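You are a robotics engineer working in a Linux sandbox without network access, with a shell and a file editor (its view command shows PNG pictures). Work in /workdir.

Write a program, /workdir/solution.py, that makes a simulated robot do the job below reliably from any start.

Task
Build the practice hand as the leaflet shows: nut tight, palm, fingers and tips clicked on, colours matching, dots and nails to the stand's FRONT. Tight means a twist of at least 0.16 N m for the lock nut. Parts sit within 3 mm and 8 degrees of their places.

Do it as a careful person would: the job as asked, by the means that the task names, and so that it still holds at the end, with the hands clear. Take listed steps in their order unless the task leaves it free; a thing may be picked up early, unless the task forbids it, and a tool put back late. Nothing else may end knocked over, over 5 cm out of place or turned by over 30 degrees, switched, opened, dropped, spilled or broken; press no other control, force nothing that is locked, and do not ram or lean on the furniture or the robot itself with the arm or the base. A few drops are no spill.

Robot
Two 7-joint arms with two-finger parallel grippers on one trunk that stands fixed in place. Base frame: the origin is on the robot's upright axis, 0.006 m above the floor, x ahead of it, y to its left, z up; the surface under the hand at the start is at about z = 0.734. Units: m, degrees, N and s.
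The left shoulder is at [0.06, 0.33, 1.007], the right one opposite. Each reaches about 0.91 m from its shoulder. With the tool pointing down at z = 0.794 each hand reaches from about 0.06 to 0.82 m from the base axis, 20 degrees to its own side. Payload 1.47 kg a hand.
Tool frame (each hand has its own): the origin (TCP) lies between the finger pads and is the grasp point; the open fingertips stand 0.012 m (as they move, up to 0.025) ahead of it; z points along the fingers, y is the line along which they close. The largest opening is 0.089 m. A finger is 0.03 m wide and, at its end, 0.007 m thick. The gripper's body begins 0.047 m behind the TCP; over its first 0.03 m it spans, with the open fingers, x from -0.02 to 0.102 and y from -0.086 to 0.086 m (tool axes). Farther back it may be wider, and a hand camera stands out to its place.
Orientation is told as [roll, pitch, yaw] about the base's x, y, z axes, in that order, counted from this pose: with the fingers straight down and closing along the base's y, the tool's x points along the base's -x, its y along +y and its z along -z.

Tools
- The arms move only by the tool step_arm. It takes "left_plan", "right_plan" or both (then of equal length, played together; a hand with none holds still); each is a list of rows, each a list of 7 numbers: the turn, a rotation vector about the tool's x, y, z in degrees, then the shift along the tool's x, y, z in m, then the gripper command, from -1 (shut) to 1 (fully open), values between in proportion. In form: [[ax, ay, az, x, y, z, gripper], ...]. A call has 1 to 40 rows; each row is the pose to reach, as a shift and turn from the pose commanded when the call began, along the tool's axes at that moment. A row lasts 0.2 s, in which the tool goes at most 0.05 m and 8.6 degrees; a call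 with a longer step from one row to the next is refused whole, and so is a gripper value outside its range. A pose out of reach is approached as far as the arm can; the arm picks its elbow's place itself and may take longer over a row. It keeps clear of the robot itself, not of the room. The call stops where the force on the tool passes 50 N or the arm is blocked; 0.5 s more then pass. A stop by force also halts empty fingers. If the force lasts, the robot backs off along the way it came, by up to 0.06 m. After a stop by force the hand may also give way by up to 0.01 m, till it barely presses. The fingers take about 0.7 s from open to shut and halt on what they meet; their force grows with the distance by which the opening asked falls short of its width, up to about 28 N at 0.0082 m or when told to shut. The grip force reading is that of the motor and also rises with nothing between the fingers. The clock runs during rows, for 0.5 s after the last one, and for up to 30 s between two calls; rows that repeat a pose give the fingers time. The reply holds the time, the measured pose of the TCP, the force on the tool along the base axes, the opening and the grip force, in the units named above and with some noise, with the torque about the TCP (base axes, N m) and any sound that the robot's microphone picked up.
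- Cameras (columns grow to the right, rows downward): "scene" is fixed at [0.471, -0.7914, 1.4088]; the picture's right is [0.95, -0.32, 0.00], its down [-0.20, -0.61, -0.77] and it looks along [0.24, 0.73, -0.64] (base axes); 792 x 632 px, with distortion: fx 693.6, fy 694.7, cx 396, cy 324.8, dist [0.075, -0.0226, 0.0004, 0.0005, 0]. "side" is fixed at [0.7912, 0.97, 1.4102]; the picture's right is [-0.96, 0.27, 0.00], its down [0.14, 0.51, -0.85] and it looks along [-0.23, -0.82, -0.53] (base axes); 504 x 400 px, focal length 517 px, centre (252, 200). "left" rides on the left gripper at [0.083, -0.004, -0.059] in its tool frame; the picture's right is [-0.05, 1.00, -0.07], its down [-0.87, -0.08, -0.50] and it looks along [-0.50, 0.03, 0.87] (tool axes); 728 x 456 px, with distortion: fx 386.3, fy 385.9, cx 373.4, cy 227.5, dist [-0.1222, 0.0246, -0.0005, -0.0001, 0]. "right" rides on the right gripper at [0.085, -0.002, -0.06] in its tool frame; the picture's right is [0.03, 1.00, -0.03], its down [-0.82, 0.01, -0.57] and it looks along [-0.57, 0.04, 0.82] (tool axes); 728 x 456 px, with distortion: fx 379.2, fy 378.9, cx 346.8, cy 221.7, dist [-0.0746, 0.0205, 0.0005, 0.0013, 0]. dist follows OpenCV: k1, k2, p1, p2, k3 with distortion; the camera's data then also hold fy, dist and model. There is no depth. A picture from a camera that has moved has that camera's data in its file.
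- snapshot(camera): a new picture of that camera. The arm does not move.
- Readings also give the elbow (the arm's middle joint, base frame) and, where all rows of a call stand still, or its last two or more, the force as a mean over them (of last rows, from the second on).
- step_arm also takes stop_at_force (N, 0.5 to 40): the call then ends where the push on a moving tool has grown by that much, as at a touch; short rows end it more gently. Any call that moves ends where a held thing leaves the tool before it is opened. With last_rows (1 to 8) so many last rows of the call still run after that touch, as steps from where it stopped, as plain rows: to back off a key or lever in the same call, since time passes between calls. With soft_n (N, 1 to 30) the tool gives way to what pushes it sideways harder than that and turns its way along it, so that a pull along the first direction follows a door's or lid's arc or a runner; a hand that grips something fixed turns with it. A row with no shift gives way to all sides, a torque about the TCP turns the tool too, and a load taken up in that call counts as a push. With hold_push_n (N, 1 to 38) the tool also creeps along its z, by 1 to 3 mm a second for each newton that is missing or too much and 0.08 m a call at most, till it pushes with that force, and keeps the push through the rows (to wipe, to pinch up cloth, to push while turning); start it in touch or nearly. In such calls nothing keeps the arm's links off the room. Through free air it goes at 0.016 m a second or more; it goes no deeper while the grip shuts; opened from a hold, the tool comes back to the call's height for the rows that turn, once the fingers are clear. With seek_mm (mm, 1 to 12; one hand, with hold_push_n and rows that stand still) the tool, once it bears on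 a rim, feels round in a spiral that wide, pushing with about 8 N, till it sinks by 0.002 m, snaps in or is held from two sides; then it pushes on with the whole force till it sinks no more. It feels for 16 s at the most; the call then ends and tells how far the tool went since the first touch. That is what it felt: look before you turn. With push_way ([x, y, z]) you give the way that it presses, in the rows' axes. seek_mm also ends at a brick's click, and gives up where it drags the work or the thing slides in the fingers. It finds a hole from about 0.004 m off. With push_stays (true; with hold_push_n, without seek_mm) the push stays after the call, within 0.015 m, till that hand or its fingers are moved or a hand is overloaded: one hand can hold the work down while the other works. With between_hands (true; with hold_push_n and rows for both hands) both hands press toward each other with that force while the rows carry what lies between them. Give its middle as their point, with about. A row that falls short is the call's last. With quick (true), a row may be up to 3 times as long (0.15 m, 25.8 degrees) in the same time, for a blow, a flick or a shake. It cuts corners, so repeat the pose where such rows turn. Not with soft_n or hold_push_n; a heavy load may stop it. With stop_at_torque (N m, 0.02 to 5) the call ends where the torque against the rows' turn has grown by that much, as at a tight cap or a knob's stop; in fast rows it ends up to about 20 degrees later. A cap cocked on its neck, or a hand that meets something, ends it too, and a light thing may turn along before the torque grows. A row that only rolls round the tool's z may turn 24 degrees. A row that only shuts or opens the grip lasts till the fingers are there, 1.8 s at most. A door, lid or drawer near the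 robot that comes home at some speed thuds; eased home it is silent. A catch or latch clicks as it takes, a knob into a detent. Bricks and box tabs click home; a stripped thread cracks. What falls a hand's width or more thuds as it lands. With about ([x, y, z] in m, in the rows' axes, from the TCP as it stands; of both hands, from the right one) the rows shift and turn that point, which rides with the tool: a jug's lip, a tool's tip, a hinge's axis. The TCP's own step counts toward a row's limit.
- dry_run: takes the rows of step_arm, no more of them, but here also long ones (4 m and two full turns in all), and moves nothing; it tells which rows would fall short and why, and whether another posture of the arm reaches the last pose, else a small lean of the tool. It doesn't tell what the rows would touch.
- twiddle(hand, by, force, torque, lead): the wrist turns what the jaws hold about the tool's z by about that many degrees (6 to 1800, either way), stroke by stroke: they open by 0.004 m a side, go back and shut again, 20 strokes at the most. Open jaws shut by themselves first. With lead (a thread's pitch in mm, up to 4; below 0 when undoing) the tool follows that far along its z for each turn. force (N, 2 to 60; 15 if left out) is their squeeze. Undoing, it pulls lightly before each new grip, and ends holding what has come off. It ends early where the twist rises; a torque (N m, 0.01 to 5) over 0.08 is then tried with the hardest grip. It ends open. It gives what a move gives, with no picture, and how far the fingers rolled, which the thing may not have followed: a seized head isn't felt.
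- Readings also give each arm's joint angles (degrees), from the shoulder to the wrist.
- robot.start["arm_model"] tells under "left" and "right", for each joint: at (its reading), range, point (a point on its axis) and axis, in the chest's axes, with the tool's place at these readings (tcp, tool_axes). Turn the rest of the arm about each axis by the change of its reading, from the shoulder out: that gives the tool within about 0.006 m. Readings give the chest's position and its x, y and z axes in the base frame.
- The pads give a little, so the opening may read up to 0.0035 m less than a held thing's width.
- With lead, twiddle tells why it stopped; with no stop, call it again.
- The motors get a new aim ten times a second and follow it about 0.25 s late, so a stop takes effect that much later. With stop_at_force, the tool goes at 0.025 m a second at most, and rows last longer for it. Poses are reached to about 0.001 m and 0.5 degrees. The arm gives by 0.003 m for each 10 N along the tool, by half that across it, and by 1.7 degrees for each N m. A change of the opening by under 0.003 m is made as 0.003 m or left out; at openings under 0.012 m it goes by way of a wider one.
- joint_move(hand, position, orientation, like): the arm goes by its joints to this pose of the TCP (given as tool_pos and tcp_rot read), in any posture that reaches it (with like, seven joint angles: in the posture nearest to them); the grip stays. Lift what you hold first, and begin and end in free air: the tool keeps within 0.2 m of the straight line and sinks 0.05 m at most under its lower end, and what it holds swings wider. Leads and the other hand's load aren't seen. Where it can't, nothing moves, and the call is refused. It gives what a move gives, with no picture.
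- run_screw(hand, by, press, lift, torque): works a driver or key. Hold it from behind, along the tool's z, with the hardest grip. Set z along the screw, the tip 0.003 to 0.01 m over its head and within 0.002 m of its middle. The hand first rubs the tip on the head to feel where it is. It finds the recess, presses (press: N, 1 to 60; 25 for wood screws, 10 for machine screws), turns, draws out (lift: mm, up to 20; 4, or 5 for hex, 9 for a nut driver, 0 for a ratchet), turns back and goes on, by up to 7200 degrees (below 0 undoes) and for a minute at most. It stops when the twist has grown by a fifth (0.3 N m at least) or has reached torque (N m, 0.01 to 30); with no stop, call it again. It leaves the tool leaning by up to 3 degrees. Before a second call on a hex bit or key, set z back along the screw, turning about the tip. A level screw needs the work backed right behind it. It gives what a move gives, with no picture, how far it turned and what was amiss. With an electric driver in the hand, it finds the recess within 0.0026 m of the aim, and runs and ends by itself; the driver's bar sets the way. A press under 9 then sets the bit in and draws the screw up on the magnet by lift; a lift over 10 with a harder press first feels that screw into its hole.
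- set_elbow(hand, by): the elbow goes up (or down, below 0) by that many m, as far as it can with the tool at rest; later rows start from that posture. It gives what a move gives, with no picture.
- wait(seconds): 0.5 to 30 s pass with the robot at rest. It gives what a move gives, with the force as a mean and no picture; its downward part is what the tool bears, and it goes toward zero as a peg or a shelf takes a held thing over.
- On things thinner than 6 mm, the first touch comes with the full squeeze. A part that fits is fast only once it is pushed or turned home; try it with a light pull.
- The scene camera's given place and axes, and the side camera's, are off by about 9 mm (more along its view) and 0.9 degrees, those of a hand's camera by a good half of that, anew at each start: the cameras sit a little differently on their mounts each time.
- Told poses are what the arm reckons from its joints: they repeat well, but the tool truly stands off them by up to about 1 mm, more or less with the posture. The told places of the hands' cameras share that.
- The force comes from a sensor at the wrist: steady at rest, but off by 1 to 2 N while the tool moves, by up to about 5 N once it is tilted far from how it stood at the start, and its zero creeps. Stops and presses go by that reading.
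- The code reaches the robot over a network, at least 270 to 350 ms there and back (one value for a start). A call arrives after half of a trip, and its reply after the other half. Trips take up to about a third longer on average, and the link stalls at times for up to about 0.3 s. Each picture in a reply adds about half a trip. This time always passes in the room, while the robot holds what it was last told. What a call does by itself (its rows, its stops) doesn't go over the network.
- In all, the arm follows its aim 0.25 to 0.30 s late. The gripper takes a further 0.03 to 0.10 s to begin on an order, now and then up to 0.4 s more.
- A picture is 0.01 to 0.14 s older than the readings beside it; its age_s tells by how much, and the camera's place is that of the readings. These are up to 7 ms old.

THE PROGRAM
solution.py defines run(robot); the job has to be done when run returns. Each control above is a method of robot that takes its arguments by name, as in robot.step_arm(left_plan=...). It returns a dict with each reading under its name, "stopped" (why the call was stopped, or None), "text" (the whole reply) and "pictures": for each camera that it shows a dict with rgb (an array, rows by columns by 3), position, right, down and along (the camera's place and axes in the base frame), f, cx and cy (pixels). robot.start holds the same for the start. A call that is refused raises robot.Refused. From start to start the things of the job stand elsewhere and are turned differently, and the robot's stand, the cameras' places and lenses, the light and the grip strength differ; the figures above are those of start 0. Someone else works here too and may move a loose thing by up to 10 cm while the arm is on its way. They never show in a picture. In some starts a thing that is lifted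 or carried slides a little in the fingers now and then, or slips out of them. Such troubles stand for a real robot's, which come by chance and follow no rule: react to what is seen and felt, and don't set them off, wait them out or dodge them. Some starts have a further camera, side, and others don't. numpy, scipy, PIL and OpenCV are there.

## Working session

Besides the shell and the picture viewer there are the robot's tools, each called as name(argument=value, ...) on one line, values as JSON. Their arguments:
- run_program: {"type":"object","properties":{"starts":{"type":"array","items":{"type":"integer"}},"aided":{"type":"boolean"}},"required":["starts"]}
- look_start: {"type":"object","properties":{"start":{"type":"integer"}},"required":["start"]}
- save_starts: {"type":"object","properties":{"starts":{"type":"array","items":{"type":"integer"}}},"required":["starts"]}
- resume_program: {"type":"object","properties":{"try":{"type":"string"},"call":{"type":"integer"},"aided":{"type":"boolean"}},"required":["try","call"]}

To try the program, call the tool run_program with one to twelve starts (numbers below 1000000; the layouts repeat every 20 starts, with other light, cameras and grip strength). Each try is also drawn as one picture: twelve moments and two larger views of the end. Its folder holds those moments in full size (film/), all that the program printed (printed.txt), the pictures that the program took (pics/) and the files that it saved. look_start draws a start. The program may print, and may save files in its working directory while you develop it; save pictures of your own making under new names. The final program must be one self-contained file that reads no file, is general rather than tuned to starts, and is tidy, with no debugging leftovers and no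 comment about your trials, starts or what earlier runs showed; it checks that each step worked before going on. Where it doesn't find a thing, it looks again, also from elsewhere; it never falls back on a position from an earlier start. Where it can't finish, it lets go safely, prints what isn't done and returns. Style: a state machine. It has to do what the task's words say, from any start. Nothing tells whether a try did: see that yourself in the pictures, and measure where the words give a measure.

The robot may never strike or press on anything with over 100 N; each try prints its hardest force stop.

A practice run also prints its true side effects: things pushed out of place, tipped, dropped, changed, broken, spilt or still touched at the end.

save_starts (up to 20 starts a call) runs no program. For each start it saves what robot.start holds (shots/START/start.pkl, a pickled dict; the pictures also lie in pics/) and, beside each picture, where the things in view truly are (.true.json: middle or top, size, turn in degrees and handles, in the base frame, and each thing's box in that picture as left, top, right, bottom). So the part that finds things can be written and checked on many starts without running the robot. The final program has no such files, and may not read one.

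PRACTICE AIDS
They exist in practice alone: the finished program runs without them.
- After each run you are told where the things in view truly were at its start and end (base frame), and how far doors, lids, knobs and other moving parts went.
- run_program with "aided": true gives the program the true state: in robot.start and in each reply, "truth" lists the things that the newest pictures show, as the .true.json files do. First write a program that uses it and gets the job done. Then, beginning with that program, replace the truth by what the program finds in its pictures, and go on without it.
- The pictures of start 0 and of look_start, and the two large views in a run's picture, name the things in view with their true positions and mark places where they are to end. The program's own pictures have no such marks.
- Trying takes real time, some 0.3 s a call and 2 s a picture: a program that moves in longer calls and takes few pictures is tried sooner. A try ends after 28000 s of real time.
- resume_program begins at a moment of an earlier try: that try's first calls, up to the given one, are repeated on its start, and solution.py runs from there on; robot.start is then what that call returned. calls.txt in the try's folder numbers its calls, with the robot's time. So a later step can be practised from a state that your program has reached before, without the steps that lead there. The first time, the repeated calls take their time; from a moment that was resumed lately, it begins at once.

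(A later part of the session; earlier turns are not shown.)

```bash
cd /workdir && wc -l src/*.py && cat dev/build.sh && cat src/a_geometry.py src/b_solids.py src/c_parts.py
```

```text
   122 src/a_geometry.py
   150 src/b_solids.py
   134 src/c_parts.py
   222 src/d_arm.py
   106 src/e_view.py
    94 src/f_fit.py
   109 src/g_calibrate.py
    63 src/h_bench.py
   199 src/i_mover.py
    81 src/j_find.py
   196 src/k_parts_find.py
   110 src/l_grasp.py
   205 src/m_planner.py
   210 src/n_eyes.py
   231 src/o_hands.py
   127 src/p_job.py
  2359 total
#!/bin/bash
# usage: build.sh [extra dev files appended after src]
cd /workdir; cat src/*.py "$@" > solution.py; python -m py_compile solution.py && wc -l solution.py
"""Builds the practice hand: collar, sleeve, lock nut, palm, five fingers, five tips.

The parts are found by fitting their shapes to the hand cameras' pictures, grasps are planned
against what was seen, and each step is checked before the next begins.
Lengths are in mm and angles in degrees; a pose is a 4 x 4 matrix.
"""
import itertools
from copy import copy
from dataclasses import dataclass
from enum import Enum, IntEnum, auto
from functools import cached_property, lru_cache
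from operator import itemgetter

import cv2
import numpy as np
from scipy import ndimage
from scipy.optimize import least_squares, linear_sum_assignment
from scipy.sparse import csr_matrix
from scipy.sparse.csgraph import dijkstra
from scipy.spatial import ConvexHull
from scipy.spatial.distance import cdist
from scipy.spatial.transform import Rotation

X, Y, Z = np.eye(3)
WORLD = np.eye(4)
HANDS = ("left", "right")
DICE = np.random.default_rng()
OTHER = {"left": "right", "right": "left"}


# ---------------------------------------------------------------- geometry

def norm(v):
    return np.linalg.norm(v, axis=-1)


def unit(v):
    v = np.asarray(v, float)
    return v / np.maximum(norm(v), 1e-12)[..., None]


def midway(values):
    return (values.min(0) + values.max(0)) / 2


def wrap(angle):
    return (angle + 180) % 360 - 180


def heading(v):
    return np.degrees(np.arctan2(v[1], v[0]))


def angle_between(a, b):
    return np.degrees(np.arccos(np.clip(unit(a) @ unit(b), -1, 1)))


def rot(axis, angle):
    """Rotation matrices about the x (0), y (1) or z (2) axis."""
    a = np.radians(np.asarray(angle, float))
    i, j = (axis + 1) % 3, (axis + 2) % 3
    R = np.zeros(a.shape + (3, 3))
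    R[..., axis, axis] = 1
    R[..., i, i] = R[..., j, j] = np.cos(a)
    R[..., j, i] = np.sin(a)
    R[..., i, j] = -R[..., j, i]
    return R


def turn(vector):
    return Rotation.from_rotvec(vector, degrees=True).as_matrix()


def turn_of(T):
    return Rotation.from_matrix(T[..., :3, :3]).as_rotvec(degrees=True)


def turn_onto(a, b):
    """The smallest rotation that takes direction a to direction b."""
    return turn(unit(np.cross(a, b)) * angle_between(a, b))


def pose(R=WORLD[:3, :3], p=(0, 0, 0)):
    T = np.zeros(np.shape(R)[:-2] + (4, 4))
    T[..., :3, :3], T[..., :3, 3], T[..., 3, 3] = R, p, 1
    return T


def shift(v):
    return pose(p=v)


def inv(T):
    return pose(T[:3, :3].T, -T[:3, 3] @ T[:3, :3])


def apply(T, points):
    return np.asarray(points) @ T[:3, :3].T + T[:3, 3]


def about(R, point):
    """The rotation R about a point, as a pose."""
    return pose(R, point - R @ point)


def frame(z, x):
    """Axes with the given z, and x as near to the given one as it can be."""
    z = unit(z)
    y = unit(np.cross(z, x))
    return np.stack([np.cross(y, z), y, z], 1)


def apart(A, B):
    """The distance and the angle between two poses."""
    return norm(A[:3, 3] - B[:3, 3]), norm(turn_of(inv(A) @ B))


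def blend(A, B, share):
    D = inv(A) @ B
    return A @ pose(turn(turn_of(D) * share), D[:3, 3] * share)


# ---------------------------------------------------------------- shapes

BEARINGS = rot(2, np.arange(120) * 137.508) @ rot(1, np.degrees(np.arccos(np.linspace(-0.992, 0.992, 120)))) @ Z


def ring(a, b, z, n=24, power=2.0, x=0.0):
    """A level superellipse with half axes a and b."""
    t = np.arange(n) * 2 * np.pi / n
    c, s = np.cos(t), np.sin(t)
    return np.c_[x + a * np.sign(c) * abs(c) ** (2 / power),
                 b * np.sign(s) * abs(s) ** (2 / power), np.full(n, z)]


def box(xs, ys, zs):
    return np.array(list(itertools.product(xs, ys, zs)), float)


class Solid:
    """A convex body of one colour."""

    def __init__(self, colour, *corners):
        self.colour = colour
        self.corners = np.vstack(corners)
        self.middle = midway(self.corners)
        self.radius = norm(self.corners - self.middle).max()

    @cached_property
    def hull(self):
        return ConvexHull(self.corners)

    @cached_property
    def planes(self):
        return np.unique(self.hull.equations.round(5), axis=0)

    def distance(self, points):
        """A lower bound of the points' distance; negative inside."""
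        return (points @ self.planes[:, :3].T + self.planes[:, 3]).max(-1)

    def crossed(self, points, eye, margin, behind=False):
        """Whether the sight lines to the points (with behind: also past them) meet the body."""
        way = unit(eye - points)
        hit = norm(np.cross(self.middle - points, way)) < self.radius + margin
        if hit.any():
            height = points[hit] @ self.planes[:, :3].T + self.planes[:, 3] - margin
            slope = way[hit] @ self.planes[:, :3].T + 1e-9
            t = -height / slope
            enter = np.where(slope < 0, t, -np.inf).max(1)
            leave = np.minimum(np.where(slope > 0, t, np.inf).min(1), norm(eye - points[hit]))
            hit[hit] = leave > (enter if behind else np.maximum(enter, 0))
        return hit

    def surface(self, spacing):
        """Points spread over the surface, and their normals."""
        a, b, c = self.corners[self.hull.simplices].transpose(1, 0, 2)
        area = np.cumsum(norm(np.cross(b - a, c - a)) / 2)
        k = np.arange(int(area[-1] / spacing ** 2) + 12) + 0.5
        face = np.searchsorted(area, k / len(k) * area[-1])
        u, v = np.sqrt(k * 0.7548777 % 1)[:, None], (k * 0.5698403 % 1)[:, None]
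        points = (1 - u) * a[face] + u * (1 - v) * b[face] + u * v * c[face]
        return points, self.hull.equations[face, :3]


class Mark:
    """A flat patch on a body (dot, hole, face), seen where the view is steep enough."""

    def __init__(self, colour, corners, normal, steep=0.35):
        self.colour, self.corners, self.normal, self.steep = colour, corners, normal, steep
        self.middle = corners.mean(0)


@dataclass
class Handle:
    """Where a thing may be gripped: points that the pads should cover, how many will do, and the tool's angles.

    Only what lies below top comes between the jaws.
    """
    points: np.ndarray
    enough: int
    rolls: np.ndarray
    tilts: np.ndarray
    top: float = np.inf


class Shape:
    """A thing made of solids and marks. Its z runs up from its foot and its front is -y.

    rests lists how it can lie, each as a tilt onto its front after a roll about its own z.
    """

    def __init__(self, solids, marks=(), rests=((0, 0),), handles=(), keyed=True):
        self.solids, self.marks = list(solids), list(marks)
        self.rests, self.handles, self.keyed = rests, handles, keyed
        self.corners = np.vstack([s.corners for s in self.solids])
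        self.middle = midway(self.corners)
        self.radius = norm(self.corners - self.middle).max()
        self.height = self.corners[:, 2].max()

    @cached_property
    def cloud(self):
        return np.vstack([self.corners] + [s.surface(3.5)[0] for s in self.solids])

    @cached_property
    def sketch(self):
        return self.cloud[np.unique((self.cloud / 8).round(), axis=0, return_index=True)[1]]

    @cached_property
    def spots(self):
        """Surface samples by colour: points, normals scaled by area, and from which BEARINGS each is seen."""
        samples = {}
        for solid in self.solids:
            spacing = np.sqrt(solid.hull.area / 90) + 0.6
            points, normals = solid.surface(spacing)
            bare = np.ones(len(points), bool)
            for mark in self.marks:
                if mark.colour != solid.colour:
                    bare &= norm(points - mark.middle) > norm(mark.corners - mark.middle).mean() + 0.8
            samples.setdefault(solid.colour, []).append(np.c_[points, normals * spacing ** 2][bare])
        for mark in self.marks:
            if all(mark.colour != solid.colour for solid in self.solids):
                points = np.r_[[mark.middle], mark.middle + 0.55 * (mark.corners - mark.middle)]
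                area = 2.8 * norm(mark.corners - mark.middle).mean() ** 2 / len(points)
                samples.setdefault(mark.colour, []).append(np.c_[points, np.tile(mark.normal * area, (len(points), 1))])
        spots = {}
        for colour, rows in samples.items():
            points, normals = np.hsplit(np.vstack(rows), 2)
            raised = points + unit(normals) * (1.0 if colour != "hole" else 9.0)
            hidden = [np.any([s.crossed(raised, 1e3 * way, 0) for s in self.solids], 0) for way in BEARINGS]
            spots[colour] = points, normals, ~np.array(hidden)
        return spots

    def below(self, height):
        return self.cloud if height > self.height else self.cloud[self.cloud[:, 2] <= height]

    def distance(self, points, within=30.0):
        """The least distance of the points from the shape, if it is under within."""
        least = within
        for solid in self.solids:
            near = points[norm(points - solid.middle) < solid.radius + least]
            if len(near):
                least = min(least, solid.distance(near).min())
        return least


def joined(things):
    """One shape made of several, each given with its pose."""
    return Shape([Solid(s.colour, apply(T, s.corners)) for shape, T in things for s in shape.solids],
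                 [Mark(m.colour, apply(T, m.corners), T[:3, :3] @ m.normal, m.steep)
                  for shape, T in things for m in shape.marks if shape.keyed and m.colour != "hole"])


# ---------------------------------------------------------------- the kit

BOARD_X, BOARD_Y, BOARD_THICK = (-390, 390), (-130, 150), 8
ROD_TOP, THREAD_TOP, FOOT_TOP, FOOT_RADIUS = 108, 88, 18.5, 61.5
NUT_WIDTH, PITCH = 41.6, 2.0


def peg(x, z, height, a, b, colour="white"):
    return Solid(colour, box((x - a, x + a), (-b, b), (z, z + height - 2)),
                 box((x - a + 0.8, x + a - 0.8), (0.8 - b, b - 0.8), (z + height,)))


def dot(colour, x, y, z, radius):
    return Mark(colour, ring(radius, radius, 0, 12)[:, [0, 2, 1]] + [x, y, z], -Y, 0.3)


def socket(a, b):
    return Mark("hole", box((-a, a), (-b, b), (0,)), -Z, 0.45)


def drum(colour, radius, height):
    return Solid(colour, ring(radius, radius, 0, 32), ring(radius, radius, height, 32))


def bore(top):
    return [Mark("hole", ring(6.2, 6.2, top, 16), Z, 0.55), Mark("hole", ring(6.2, 6.2, 0, 16), -Z, 0.55)]


def shaft(low, high, enough, step=10):
    return Handle(box((0,), (0,), np.arange(low, high + 1)), enough, np.r_[0:360:step], np.r_[-130:131:step // 2])


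def finger_shape(colour, a, length):
    b = 0.93 * a
    body = Solid("skin", ring(a, b, 0), ring(a, b, 0.55 * length), ring(0.92 * a, 0.92 * b, length))
    return Shape([body, peg(0, length, 9, 3.5, 2.25)], [dot(colour, 0, -b - 0.4, 8.2, 3.7), socket(4.35, 2.9)],
                 rests=[(0, 0)] + [(90, roll) for roll in range(0, 360, 90)], handles=[shaft(11, length - 1, 19)])


def tip_shape(colour, a):
    b = 0.92 * a
    body = [ring(s * a, s * b, z) for s, z in ((1, 0), (1, 12), (0.89, 20.2), (0.61, 25), (0.24, 26.9))]
    nail = [ring(0.75 * a * np.sin(t), 1.6 * np.sin(t), 13.5 * np.cos(t), 10) + [0, -0.92 * b, 20]
            for t in np.radians([8, 35, 62, 90, 118, 145, 172])]
    return Shape([Solid("skin", *body), Solid(colour, *nail)], [socket(3.85, 2.6)],
                 rests=[(0, 0), (87, 0)] + [(94, roll) for roll in (70, 135, 180, 225, 290)], handles=[shaft(2, 22, 19)])


@dataclass(frozen=True)
class Digit:
    name: str
    colour: str
    x: float
    z: float
    half_width: float
    length: float


DIGITS = (Digit("thumb", "red", 61, 44, 10.5, 30), Digit("index", "pink", 34.5, 90, 9.0, 46),
          Digit("middle", "purple", 11.5, 90, 9.25, 55), Digit("ring", "teal", -11.5, 90, 8.85, 49),
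          Digit("little", "yellow", -34.5, 90, 8.0, 34))


def palm_shape():
    wrist, *hand = [ring(a, b, z, 28, 3) for a, b, z in (
        (23.9, 17.8, 0), (28.4, 17.5, 19), (41, 16.6, 45), (46.8, 13.8, 77), (45.8, 10.9, 90))]
    ball = [ring(a, b, z, 20, 2, x) for a, b, z, x in (
        (11.9, 14.6, 18.1, 33.3), (21.8, 13.4, 35.4, 49.7), (23.2, 12.2, 44, 50.9))]
    return Shape([Solid("skin", *hand), Solid("skin", wrist, hand[0]), Solid("skin", *ball)]
                 + [peg(d.x, d.z, 12, 4.05, 2.55) for d in DIGITS],
                 [dot(d.colour, min(d.x, 57), -14.3, d.z - 8, 4.3) for d in DIGITS] + [socket(5.3, 3.2)],
                 rests=[(0, 0), (93, 0), (93, 180)],
                 handles=[Handle(box((-8, 0, 8), (0,), range(34, 71, 4)), 18, np.r_[0, 180], np.r_[-90:91:10]),
                          Handle(box((0,), range(-9, 10, 3), (9, 13, 17)), 14, np.r_[60:121:10, 240:301:10], np.r_[-140:141:5], 17)])


PALM = palm_shape()
COLLAR = Shape([drum("brass", 28.1, 14)], bore(6) + [Mark("brass", ring(r, r, 14, 32), Z, 0.3) for r in (24.2, 28)],
               rests=[(0, 0), (180, 0)], handles=[shaft(1, 13, 10, 20)], keyed=False)
SLEEVE = Shape([drum("skin", 23.5, 52)], bore(52) + [Mark("skin", ring(23.5, 23.5, 52, 32), Z, 0.3)],
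               rests=[(0, 0), (90, 0)], handles=[shaft(10, 51, 22, 20)], keyed=False)
NUT = Shape([drum("black", NUT_WIDTH / 2, 12)], bore(12), handles=[shaft(1, 11, 8, 20)], keyed=False)
STAND = Shape([Solid("black", *[ring(r, r, z, 48) for r, z in ((FOOT_RADIUS, 0), (FOOT_RADIUS, 15), (58, FOOT_TOP))]),
               Solid("steel", ring(5.8, 5.8, 18, 16), ring(5.8, 5.8, THREAD_TOP, 16)),
               peg(0, THREAD_TOP, ROD_TOP - THREAD_TOP, 4.75, 2.65, "steel")])
PINS = Shape([Solid("steel", box((-2.5, 2.5), (-2.5, 2.5), (0, 7)) + [side * x, y, 0])
              for side, y in ((1, -60), (-1, 40)) for x in range(110, 331, 55)])
BOARD = Shape(STAND.solids, [Mark("grey", box(BOARD_X, BOARD_Y, (0,)), Z)])


class Stage(IntEnum):
    LOOSE = auto()
    MOUNTED = auto()
    FAST = auto()
    CHECKED = auto()


@dataclass(eq=False)
class Part:
    """A part of the kit: where it is, and its seat on its parent (on the stand, if it has none).

    It meets its peg or rod at travel above the seat, and slides on freely to less than proud above it.
    """
    name: str
    shape: Shape
    seat: np.ndarray
    travel: float
    proud: float
    parent: "Part" = None
    pose: np.ndarray = None
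    last_seen: np.ndarray = None
    stage: Stage = Stage.LOOSE
    moves: int = 0
    setbacks: int = 0

    @property
    def centre(self):
        return apply(self.pose, self.shape.middle)

    def lose(self):
        self.last_seen, self.pose, self.stage = self.centre, None, Stage.LOOSE


def make_kit():
    """The parts in the leaflet's order."""
    on_rod = [Part(name, shape, shift(z * Z), ROD_TOP - z, proud) for name, shape, z, proud in (
        ("collar", COLLAR, 20, 5), ("sleeve", SLEEVE, 26, 4), ("nut", NUT, 78, 16), ("palm", PALM, 92.2, 9))]
    fingers = [Part(f"{d.name} finger", finger_shape(d.colour, d.half_width, d.length), shift([d.x, 0, d.z]), 12, 7.5, on_rod[-1])
               for d in DIGITS]
    tips = [Part(f"{d.name} tip", tip_shape(d.colour, 0.92 * d.half_width), shift(d.length * Z), 9, 5.5, finger)
            for d, finger in zip(DIGITS, fingers)]
    return on_rod + fingers + tips
```

```bash
cd /workdir && cat src/d_arm.py src/o_hands.py
```

```text
# ---------------------------------------------------------------- the robot

FULL_OPEN = 88.8
GIVE, TWIST_GIVE = np.array([0.15, 0.15, 0.3]), 1.7  # mm for each N, degrees for each N m
TOOL_DOWN = np.diag([-1.0, 1.0, -1.0])


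def fingertip(opening):
    """How far the fingertips stand ahead of the TCP; they swing on 55 mm links."""
    return np.sqrt(55 ** 2 - (opening / 2 - 9) ** 2) - 30


@lru_cache(maxsize=None)
def gripper_boxes(narrow, wide):
    """Boxes (low and high corner, tool axes) that hold the gripper between two openings; pads first."""
    far, near, y0, y1 = fingertip(max(narrow, min(wide, 18))), fingertip(wide), narrow / 2, wide / 2
    jaw = [((-16, y0, near - 39), (16, y1 + 6.6, far)),
           ((-9, y0 + 6, near - 41), (9, y1 + 13, far - 10)),
           ((-16, y0 + 4, -47), (16, y1 + 18, far - 39)),
           ((-8, y0 + 4, near - 70), (8, y1 + 31, far - 47)),
           ((-8, 20, -85), (8, 51 + 0.78 * y1, far - 58 - 0.35 * y0))]
    mirrored = [((a[0], -b[1], a[2]), (b[0], -a[1], b[2])) for a, b in jaw]
    body = [((-24, -51, -82), (38, 51, -46)), ((-38, -53, -175), (38, 53, -82)),
            ((-55, -19, -120), (-30, 19, -80)), ((30, -7, -125), (66, 7, -93)),
            ((66, -20, -105), (112, 20, -54))]
    return np.array([b for pair in zip(jaw, mirrored) for b in pair] + body, float)


@lru_cache(maxsize=None)
def gripper_shape(opening, with_camera=True):
    boxes = gripper_boxes(opening, opening)
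    return Shape([Solid(None, box(*b.T)) for b in (boxes if with_camera else boxes[:-2])])


def open_pads_shape():
    """The outline of the open jaws, exact enough to tell where a hand camera sits."""
    end, y, t = fingertip(FULL_OPEN), FULL_OPEN / 2, np.radians([0, 30, 60, 90])
    x, z = np.r_[12.15 + 3.85 * np.cos(t), 16], np.r_[end - 3.85 * (1 - np.sin(t)), end - 36]
    solids = []
    for side in (1, -1):
        layers = [np.c_[flip * x * (1 - bevel / 16), np.full(5, side * (y + depth)), z - bevel]
                  for depth, bevel in ((0.1, 1.15), (2.4, 0), (6.85, 0)) for flip in (1, -1)]
        solids += [Solid("black", *layers),
                   Solid("black", box((-9.3, 9.3), (side * (y + 6), side * (y + 12.9)), (end - 41, end - 10.3))),
                   Solid(None, box((-18, 18), (side * (y - 1), side * (y + 25)), (end - 70, end - 33)))]
    return Shape(solids)


class Trouble(Exception):
    """A step did not go as planned."""


class Kinematics:
    """Forward and inverse kinematics of one arm."""

    UPPER, FORE, HAND = np.array([[52.5, 0, 293], [-77.5, 0, 342.5], [-76, 0, 246.9]])
    FLANGE = np.diag([-1.0, -1.0, 1.0])
    STRETCH = 645.0

    def __init__(self, model, chest):
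        self.shoulder = (np.array(chest) + model["point"][0]) * 1e3
        self.low, self.high = np.array(model["range"]).T
        self.sense = np.where(np.arange(7) % 2, 1, np.sign(model["axis"][0][2]))
        self.zeros = np.zeros(7)

    def forward(self, joints):
        """The tool's pose, and the places of the elbow, the forearm's bend, the wrist and the hand's back."""
        q = np.moveaxis((joints + self.zeros) * self.sense, -1, 0)
        upper = rot(2, q[0]) @ rot(1, q[1]) @ rot(2, q[2])
        fore = upper @ rot(1, q[3])
        hand = fore @ rot(2, q[4]) @ rot(1, q[5])
        elbow = self.shoulder + upper @ self.UPPER
        wrist = elbow + fore @ self.FORE
        links = [elbow, elbow + fore @ [-77.5, 0, 110], wrist, wrist + hand @ [-76, 0, 0], wrist + hand @ [-76, 0, 60]]
        return pose(hand @ rot(2, q[6]) @ self.FLANGE, wrist + hand @ self.HAND), np.stack(links, -2)

    def told(self, joints):
        """The tool's pose as the robot reckons it, not knowing its joints' zero errors."""
        return self.forward(joints - self.zeros)[0]

    def correction(self, joints):
        return inv(self.told(joints)) @ self.forward(joints)[0]

    def stretch(self, T):
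        """The least distance from the shoulder at which the wrist can be for a pose."""
        x, y, z = (self.shoulder - T[:3, 3]) @ T[:3, :3]
        return np.hypot(np.hypot(x, y) + self.HAND[0], z + self.HAND[2])

    def postures(self, T):
        """Joint angles that reach a pose, one set for each of many angles of the last joint."""
        if self.stretch(T) > self.STRETCH:
            return np.zeros((0, 7))
        q7 = np.repeat(np.arange(-171.0, 172, 2), 2)
        hand = T[:3, :3] @ self.FLANGE @ rot(2, -q7)
        wrist = T[:3, 3] - hand @ self.HAND - self.shoulder
        span, way = norm(wrist), unit(wrist)
        a, b = norm(self.UPPER), norm(self.FORE)
        with np.errstate(invalid="ignore"):
            q4 = np.degrees(np.arccos((span ** 2 - a * a - b * b) / (2 * a * b))) + angle_between(self.UPPER, self.FORE)
            local = self.UPPER + rot(1, q4) @ self.FORE
            lean = heading((local[:, 2], local[:, 0]))
            wx, wz = (way * hand[:, :, 0]).sum(1), (way * hand[:, :, 2]).sum(1)
            swing = np.degrees(np.arccos(np.cos(np.radians(q4 - lean)) / np.hypot(wx, wz)))
            q6 = wrap(heading((wz, -wx)) + swing * np.resize([1, -1], len(q7)))
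        good = np.isfinite(q6) & (span < self.STRETCH)
        q4, q6, q7, hand, way, lean = (v[good] for v in (q4, q6, q7, hand, way, lean))
        hinge = unit(np.cross(way, (hand @ rot(1, -q6))[:, :, 2]))
        upper = np.stack([np.cross(hinge, way), hinge, way], 2) @ rot(1, -lean)
        fore = upper @ rot(1, q4)
        q5 = heading(((hinge * hand[:, :, 1]).sum(1), -(fore[:, :, 0] * hand[:, :, 1]).sum(1)))
        q1, q3 = heading(upper[:, :2, 2].T), heading((-upper[:, 2, 0], upper[:, 2, 1]))
        q2 = np.degrees(np.arccos(np.clip(upper[:, 2, 2], -1, 1)))
        both = np.r_[np.c_[q1, q2, q3, q4, q5, q6, q7], np.c_[wrap(q1 + 180), -q2, wrap(q3 + 180), q4, q5, q6, q7]]
        both = both * self.sense - self.zeros
        return both[self.allowed(both)]

    def allowed(self, joints):
        return ((joints > self.low + 8) & (joints < self.high - 8)).all(-1)

    def strain(self, joints):
        """How awkward postures are: near a joint's end, stretched, or with the elbow low."""
        used = (2 * joints - self.low - self.high) / (self.high - self.low)
        elbow = self.forward(joints)[1][..., 0, 2] - self.shoulder[2]
        return (used ** 6).sum(-1) + (np.maximum(55 - joints[..., 3], 0) / 20) ** 2 + (300 - elbow) / 300

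    def nudged(self, joints, offset):
        """The nearest posture that has the TCP shifted by offset, however the tool then points."""
        goal = self.forward(joints)[0][:3, 3] + offset
        for _ in range(6):
            here, *moved = self.forward(joints + np.r_[np.zeros((1, 7)), np.eye(7)])[0][:, :3, 3]
            slope = moved - here
            joints = joints + slope @ np.linalg.solve(slope.T @ slope + np.eye(3), goal - here)
        return np.clip(joints, self.low + 9, self.high - 9)


class Rig:
    """The robot's controls, its latest readings and what it was last told."""

    def __init__(self, robot):
        self.robot, self.reading, self.swaying, self.clicks = robot, robot.start, False, 0
        self.arms = {h: Kinematics(robot.start["arm_model"][h], robot.start["chest position"]) for h in HANDS}
        self.asked = {h: self.opening(h) for h in HANDS}
        self.commanded = {h: self.told(h) for h in HANDS}

    def call(self, control, **arguments):
        try:
            reply = getattr(self.robot, control)(**arguments)
        except self.robot.Refused as refusal:
            raise Trouble(f"{control} was refused: {refusal}") from None
        if "left_tool_pos" in reply:
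            self.reading, self.swaying = reply, control == "joint_move"
        self.clicks += any(sound in str(reply.get("heard")) for sound in ("snap", "click"))
        return reply

    def settle(self):
        if self.swaying:
            self.call("wait", seconds=0.5)

    def told(self, hand):
        R = Rotation.from_euler("xyz", self.reading[f"{hand}_tcp_rot"], degrees=True).as_matrix()
        return pose(R @ TOOL_DOWN, np.array(self.reading[f"{hand}_tool_pos"]) * 1e3)

    def tool(self, hand):
        return self.told(hand) @ self.arms[hand].correction(self.joints(hand))

    def joints(self, hand):
        return np.array(self.reading[f"{hand}_joint angles"])

    def opening(self, hand):
        return self.reading[f"{hand}_gripper_width"] * 1e3

    def force(self, hand):
        return np.array(self.reading[f"{hand}_ft_force"])

    def torque(self, hand, point):
        """The torque on the tool about a point, in N m."""
        lever = (self.tool(hand)[:3, 3] - point) / 1e3
        return np.array(self.reading[f"{hand}_torque"]) + np.cross(lever, self.force(hand))

    def play(self, hand, steps, **options):
        """Runs rows, given as steps from the pose last commanded."""
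        grip = float(np.clip(2 * self.asked[hand] / FULL_OPEN - 1, -1, 1))
        rows = [[*turn_of(step).tolist(), *(step[:3, 3] / 1e3).tolist(), grip] for step in steps]
        reply = self.call("step_arm", **{f"{hand}_plan": rows}, **options)
        strayed = reply["stopped"] or options.keys() & {"hold_push_n", "soft_n"}
        self.commanded[hand] = self.told(hand) if strayed else self.commanded[hand] @ steps[-1]
        return reply

    def glide(self, hand, *goals, pace=20.0, **options):
        """Moves the tool along straight lines through the goals, by pace mm a row."""
        back = inv(self.commanded[hand] @ self.arms[hand].correction(self.joints(hand)))
        steps = []
        for A, B in itertools.pairwise([WORLD] + [back @ goal for goal in goals]):
            distance, angle = apart(A, B)
            count = int(max(distance / pace, angle / 8)) + 1
            steps += [blend(A, B, (i + 1) / count) for i in range(count)]
        while True:
            reply = self.play(hand, steps[:40], **options)
            if reply["stopped"] or len(steps) <= 40:
                return reply
            steps = [inv(steps[39]) @ step for step in steps[40:]]

    def lean(self, hand, force, point):
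        """Adds a force to what the tool exerts at a point, by aiming as much farther as the arm gives."""
        tool = self.tool(hand)
        force, lever = force @ tool[:3, :3], apply(inv(tool), point) / 1e3
        step = pose(turn(TWIST_GIVE * np.cross(lever, force)), GIVE * force)
        return self.play(hand, [blend(WORLD, step, share) for share in (0.33, 0.67, 1, 1, 1)])

    def jaws(self, hand, opening):
        self.asked[hand] = opening
        return self.play(hand, [WORLD])

    def swing(self, hand, joints):
        T = self.arms[hand].told(joints)
        angles = Rotation.from_matrix(T[:3, :3] @ TOOL_DOWN).as_euler("xyz", degrees=True)
        reply = self.call("joint_move", hand=hand, position=(T[:3, 3] / 1e3).tolist(),
                          orientation=angles.tolist(), like=joints.tolist())
        self.commanded[hand] = self.told(hand) if reply["stopped"] else T
        return reply


# ---------------------------------------------------------------- handling

TOUCH = 5.0
PUSHES = (10, 16, 22, 28, 34, 40, 42)
TIGHT = 0.27  # N m; well over the 0.16 that is asked for


class Hands:
    """Picks parts up, sets them down and puts them on."""

    def __init__(self, eyes):
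        self.eyes, self.mover, self.rig, self.bench = eyes, eyes.mover, eyes.rig, eyes.bench
        self.unloaded = np.zeros(3)

    def feel_to(self, hand, *goals, pace=5.0, force=TOUCH):
        """Moves on till the last goal or a touch. Returns how far short of the goal the tool is."""
        self.rig.glide(hand, *goals, pace=pace, stop_at_force=force)
        self.mover.check_hold(hand)
        return apart(self.rig.tool(hand), goals[-1])[0]

    def to_height(self, hand, height, **options):
        tool = self.rig.tool(hand)
        return self.feel_to(hand, shift((height - tool[2, 3]) * Z) @ tool, **options)

    def tare(self, hand):
        self.unloaded, self.rig.clicks = self.rig.force(hand), 0

    def bear(self, hand, push, point):
        """Bears straight down at a point with a force, and yields sideways. Returns the push then felt."""
        self.rig.lean(hand, self.rig.force(hand) - self.unloaded - push * Z, point)
        self.mover.check_hold(hand)
        return self.rig.force(hand)[2] - self.unloaded[2]

    def close_on(self, hand, part, T, grasp):
        """Goes in from before a part, which has the pose T, and grips it. The opening tells how far the jaws turned it."""
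        goal = T @ grasp.pose
        before = goal @ shift((8 - grasp.back) * Z)
        if self.feel_to(hand, before, goal @ shift(-4 * Z)) < 3 and self.feel_to(hand, goal, pace=1.5) < 3:
            self.tare(hand)
            self.rig.jaws(hand, 0)
        width = self.rig.opening(hand)
        ways = (turn(yaw * T[2, :3]) @ grasp.pose[:3, 1] for yaw in sorted(range(-80, 81, 5), key=abs))
        across = next((way for way in ways if 0.92 * np.ptp(grasp.body @ way) - 3.5 < width), None)
        if across is None or width > grasp.width + 2:
            self.rig.jaws(hand, grasp.width + PICK_SPARE)
            self.feel_to(hand, before)
            raise Trouble(f"the jaws missed the {part.name}")
        held = inv(self.rig.tool(hand)) @ T
        held = about(turn_onto(held[:3, :3] @ across, Y), apply(held, grasp.body.mean(0))) @ held
        held[1, 3] -= midway(apply(held, grasp.body))[1]
        self.mover.holds[hand], part.pose, part.stage = Hold(part, held, width), None, Stage.LOOSE

    def take(self, part, move):
        self.mover.park(OTHER[move.hand])
        self.rig.jaws(move.hand, move.grasp.width + PICK_SPARE)
        self.mover.travel(move.hand, move.posture)
        self.eyes.confirm(part, move.hand)
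        self.close_on(move.hand, part, part.pose, move.grasp)

    def pick(self, part, move):
        self.take(part, move)
        self.to_height(move.hand, self.rig.tool(move.hand)[2, 3] + LIFT, force=10)
        self.eyes.sight_held(move.hand)

    def release(self, hand):
        """Lets go of a part and backs off. Returns the part's pose."""
        hold, tool = self.mover.holds[hand], self.rig.tool(hand)
        corners = apply(hold.pose, hold.part.shape.corners)
        self.rig.jaws(hand, hold.width + RELEASE_SPARE + 1)
        self.mover.holds[hand] = None
        self.feel_to(hand, tool @ shift((corners[:, 2].min() - fingertip(hold.width) - 18) * Z), force=10)
        return tool @ hold.pose

    def carry_over(self, hand, site):
        """Brings a part above a site."""
        goal = site.pose @ inv(self.mover.holds[hand].pose)
        posture = self.mover.posture(hand, shift(site.rise * Z) @ goal, goal)[0]
        if posture is None:
            raise Trouble("the part has turned in the jaws")
        self.mover.travel(hand, posture)
        self.eyes.sight_held(hand)

    def set_down(self, hand, site):
        part = self.mover.holds[hand].part
        self.carry_over(hand, site)
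        goal = self.mover.tool_for(hand, site.pose, True)
        if self.feel_to(hand, shift(25 * Z) @ goal, shift(4 * Z) @ goal) > 3:
            raise Trouble(f"something is under the {part.name}")
        self.feel_to(hand, shift(-2.5 * Z) @ goal, pace=0.6, force=2.5)
        part.pose = self.release(hand)

    def withdraw(self, hand):
        """Lifts a hand clear of the work, and lays down what it holds."""
        hold, tool = self.mover.holds[hand], self.rig.tool(hand)
        near_stand = norm((tool - self.bench.stand)[:2, 3]) < 130
        height = self.bench.summit() + 90 if near_stand and hold else self.bench.board[2, 3] + 130
        if tool[2, 3] < height - 5:
            self.to_height(hand, height, force=10)
        if hold:
            self.mover.park(OTHER[hand])
            self.set_down(hand, resting_site(self.mover, hand))

    def let_go(self, hand):
        """Lowers what a hand still holds till it touches, and leaves it there."""
        if self.mover.holds[hand]:
            self.to_height(hand, self.bench.board[2, 3], pace=2)
            self.release(hand)
            self.withdraw(hand)

    def hand_over(self, plan):
        giver, taker, grasp = plan.move.hand, plan.takeover.hand, plan.takeover.grasp
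        hold = self.mover.holds[giver]
        self.mover.travel(giver, plan.meeting)
        self.rig.jaws(taker, grasp.width + 2 * PICK_SPARE)
        self.mover.travel(taker, plan.takeover.posture)
        self.mover.check_hold(giver)
        self.eyes.sight_held(giver, [self.eyes.snap(hand) for hand in HANDS])
        self.close_on(taker, hold.part, self.mover.held_pose(giver), grasp)
        self.release(giver)
        self.mover.park(giver)
        self.mover.check_hold(taker)

    def put_on(self, hand, site):
        """Slides the part in a hand onto its peg or rod. Returns the hands whose cameras see it there."""
        part = self.mover.holds[hand].part
        self.carry_over(hand, site)
        goal = self.mover.tool_for(hand, self.bench.seat(part), not part.shape.keyed)
        self.feel_to(hand, shift(site.rise * Z) @ goal, shift((part.travel + 7) * Z) @ goal)
        onlookers = [hand, OTHER[hand]][:1 + self.eyes.watch(OTHER[hand], part)]
        for tries in (0, 1, 7, 16):
            self.mover.check_hold(hand)
            goal = self.eyes.aim(onlookers)
            if apart(goal, self.rig.tool(hand))[1] > 35 or self.feel_to(hand, shift((part.travel + 3) * Z) @ goal, pace=2) > 3:
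                raise Trouble(f"the {part.name} can't be lined up in this grip")
            if any(self.slide_on(hand, goal, k) for k in range(tries)):
                return onlookers
        raise Trouble(f"the {part.name} doesn't go on")

    def slide_on(self, hand, goal, k):
        """Lowers a part at the k-th point of a spiral round the aim. Where it meets the rim it is lifted again."""
        hold = self.mover.holds[hand]
        part, seat = hold.part, (goal @ hold.pose)[:3, 3]
        if k:
            aside = rot(2, 137.5 * k) @ [0.7 * np.sqrt(k), 0, part.travel + 2.5]
            self.feel_to(hand, shift(aside) @ about(rot(2, (0, 5, -5)[k % 3] * part.shape.keyed), seat) @ goal, pace=1.5)
        self.tare(hand)
        for _ in range(3):
            self.to_height(hand, goal[2, 3] - 2, pace=0.6 if part.shape.keyed else 1.2, force=4)
            touched = self.rig.tool(hand)[2, 3]
            self.bear(hand, 7, seat)
            if self.rig.tool(hand)[2, 3] < goal[2, 3] + part.proud:
                return True
            if self.rig.tool(hand)[2, 3] > touched - 0.7:
                break
        self.to_height(hand, goal[2, 3] + part.travel + 2.5, pace=1.5, force=15)
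        return False

    def push_home(self, part):
        """Pushes a part down on its seat, a keyed one harder and harder till it clicks, and lets go of it."""
        if part.stage is Stage.MOUNTED:
            self.take(part, Planner(self.mover, part).on_its_seat())
        hand = next(hand for hand in HANDS if self.mover.holds[hand])
        seat, lowest = self.bench.seat(part)[:3, 3], self.rig.tool(hand)[2, 3] - part.proud - 2
        for push in PUSHES:
            self.bear(hand, push, seat)
            if self.rig.clicks or not part.shape.keyed or self.rig.tool(hand)[2, 3] < lowest:
                break
        fast = self.rig.clicks or not part.shape.keyed or any(self.bear(hand, -3.5, seat) < -2.2 for _ in range(3))
        self.bear(hand, 0.5, seat)
        part.pose, part.stage = self.bench.seat(part), Stage.MOUNTED
        self.release(hand)
        if not fast:
            raise Trouble(f"the {part.name} did not click home")

    def strokes(self, seat):
        """Ways to turn the nut at any height: the cost, the hand, its first posture, the tool's first pose and the turn."""
        for hand, tilt, span in itertools.product(HANDS, (-25, -15, -5, 5, 15, 25), (90, 150)):
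            arm, R = self.rig.arms[hand], rot(1, tilt) @ TOOL_DOWN
            low_corner = R @ [-16 * np.sign(R[2, 0]), 0, fingertip(NUT_WIDTH)]
            tool = seat @ pose(R, 3 * Z - low_corner * [0.3, 0, 1])
            middle = min(range(0, 360, 5), key=lambda yaw: arm.stretch(about(rot(2, yaw), seat[:3, 3]) @ tool))
            arc = [about(rot(2, middle + yaw), seat[:3, 3]) @ tool for yaw in np.linspace(span / 2, -span / 2 - 15, 11)]
            posture, cost = self.mover.posture(hand, arc[0] @ shift(-45 * Z), *arc)
            yield cost - span / 20 + max(max(map(arm.stretch, arc)) - 600, 0) / 15, hand, posture, arc[0], span

    def stroke(self, hand, arc, axis):
        """Grips the nut and turns it along an arc; where it resists, on in small steps. Returns the twist it bears."""
        self.tare(hand)
        free = self.rig.torque(hand, axis)[2]
        self.rig.jaws(hand, 0)
        if abs(self.rig.opening(hand) - NUT_WIDTH) > 4:
            raise Trouble("the jaws missed the nut")
        holding_down = shift(-8 * GIVE * arc[0][2, :3])
        self.rig.glide(hand, *[T @ holding_down for T in arc], stop_at_torque=0.3)
        for _ in range(8):
            if not 0.11 < free - self.rig.torque(hand, axis)[2] < TIGHT:
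                break
            self.bear(hand, 10, axis)
            tool = self.rig.tool(hand)
            self.rig.play(hand, [inv(tool) @ about(rot(2, -2), axis) @ tool] * 3)
        return free - self.rig.torque(hand, axis)[2]

    def tighten(self, nut):
        """Screws the nut down stroke by stroke, pressing the stand to the board meanwhile."""
        seat = self.bench.seat(nut)
        for hand in HANDS:
            if self.mover.holds[hand]:
                nut.pose, nut.stage = self.release(hand), Stage.MOUNTED
        _, hand, posture, start, span = min(self.strokes(seat), key=itemgetter(0))
        if posture is None:
            raise Trouble("the nut is out of reach")
        self.mover.park(OTHER[hand])
        self.rig.jaws(hand, NUT_WIDTH + PICK_SPARE)
        self.mover.travel(hand, posture)
        if self.feel_to(hand, start) > 3:
            raise Trouble("the jaws don't get round the nut")
        arc = [about(rot(2, -a), seat[:3, 3]) @ shift(-PITCH * a / 360 * Z) @ start for a in np.arange(0, span + 1, 7.5)]
        for _ in range(3200 // span):
            try:
                twist = self.stroke(hand, arc, seat[:3, 3])
            finally:
                self.rig.jaws(hand, NUT_WIDTH + 8)
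            if twist > 0.15:
                break
            self.rig.glide(hand, *arc[np.argmin([apart(T, self.rig.tool(hand))[1] for T in arc])::-1])
        self.feel_to(hand, self.rig.tool(hand) @ shift(-45 * Z), force=10)
        nut.pose = seat
        if twist < 0.8 * TIGHT:
            raise Trouble("the nut is not tight")
```

```bash
cd /workdir && cat src/p_job.py
```

```text
# ---------------------------------------------------------------- the job

MOST_SETBACKS = 15
PLACE_TOLERANCE, TURN_TOLERANCE = 3, 8


class State(Enum):
    CHOOSE = auto()
    SURVEY = auto()
    LOCATE = auto()
    PICK = auto()
    SET_DOWN = auto()
    HAND_OVER = auto()
    PUT_ON = auto()
    FASTEN = auto()
    CHECK = auto()
    RECOVER = auto()
    FINISH = auto()
    DONE = auto()


class Job:
    """The state machine. Each state is a method of its name that returns the next state, or raises Trouble."""

    def __init__(self, robot):
        self.bench = Bench(make_kit())
        self.mover = Mover(Rig(robot), self.bench)
        self.eyes = Eyes(self.mover)
        self.hands = Hands(self.eyes)
        self.part, self.plan, self.move, self.onlookers = None, None, None, ()
        self.off_seat = set()

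    def run(self):
        state = State.CHOOSE
        while state is not State.DONE:
            try:
                state = getattr(self, state.name.lower())()
            except (Trouble, ValueError, cv2.error) as trouble:
                print(f"{state.name.lower()}: {trouble}")
                self.part.setbacks += 1
                state = State.RECOVER if self.part.setbacks < MOST_SETBACKS + 3 else State.FINISH

    def choose(self):
        self.part = next((part for part in self.bench.parts if part.stage < Stage.CHECKED), None)
        if self.part is None or self.part.setbacks >= MOST_SETBACKS:
            return State.FINISH
        return State.LOCATE if self.bench.surveyed else State.SURVEY

    def survey(self):
        self.eyes.survey(DICE.uniform(-50, 50, 3) * [1, 1, 0] * min(self.part.setbacks, 1))
        self.bench.surveyed = True
        return State.CHOOSE

    def locate(self):
        part, self.onlookers = self.part, ()
        if part.pose is None and part.last_seen is not None:
            self.eyes.search(part)
        if part.pose is None:
            part.setbacks += 1
            return State.SURVEY
        if part.stage is Stage.LOOSE:
            self.eyes.inspect(part)
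            return State.PICK
        self.eyes.review(part)
        return State.FASTEN if part.stage is Stage.MOUNTED else State.CHECK

    def pick(self):
        self.plan = Planner(self.mover, self.part).plan()
        self.move = self.plan.move
        self.hands.pick(self.part, self.move)
        return State.PUT_ON if self.plan.seats else State.HAND_OVER if self.plan.takeover else State.SET_DOWN

    def set_down(self):
        self.hands.set_down(self.move.hand, self.move.goal)
        self.part.moves += 1
        self.part.setbacks += self.part.moves > 2
        return State.CHOOSE

    def hand_over(self):
        self.hands.hand_over(self.plan)
        self.move = self.plan.takeover
        return State.PUT_ON

    def put_on(self):
        self.onlookers = self.hands.put_on(self.move.hand, self.move.goal)
        return State.FASTEN

    def fasten(self):
        if self.part.shape is NUT:
            self.onlookers = ()
            self.hands.tighten(self.part)
        else:
            self.hands.push_home(self.part)
        self.part.stage = Stage.FAST
        return State.CHECK

    def check(self):
        """A part that is seen off its seat is fastened once more. If that doesn't help, it is named at the end."""
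        distance, angle = self.eyes.review(self.part, self.onlookers)
        if distance < PLACE_TOLERANCE and angle < TURN_TOLERANCE:
            self.off_seat.discard(self.part)
        elif self.part not in self.off_seat:
            self.off_seat.add(self.part)
            self.part.stage = Stage.MOUNTED
            raise Trouble(f"the {self.part.name} is {distance:.1f} mm and {angle:.0f} degrees off its seat")
        self.part.pose, self.part.stage = self.bench.seat(self.part), Stage.CHECKED
        return State.CHOOSE

    def recover(self):
        if self.bench.board is not None:
            for hand in sorted(HANDS, key=lambda hand: self.mover.holds[hand] is not None):
                self.hands.withdraw(hand)
        return State.CHOOSE

    def finish(self):
        for step, hand in itertools.product((self.hands.let_go, self.mover.park), HANDS):
            try:
                step(hand)
            except Trouble as trouble:
                print(f"finish: {trouble}")
        left = [part.name for part in self.bench.parts if part.stage < Stage.CHECKED or part in self.off_seat]
        print("Not done: " + ", ".join(left) if left else "The practice hand is built.")
        return State.DONE


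def run(robot):
    Job(robot).run()
```

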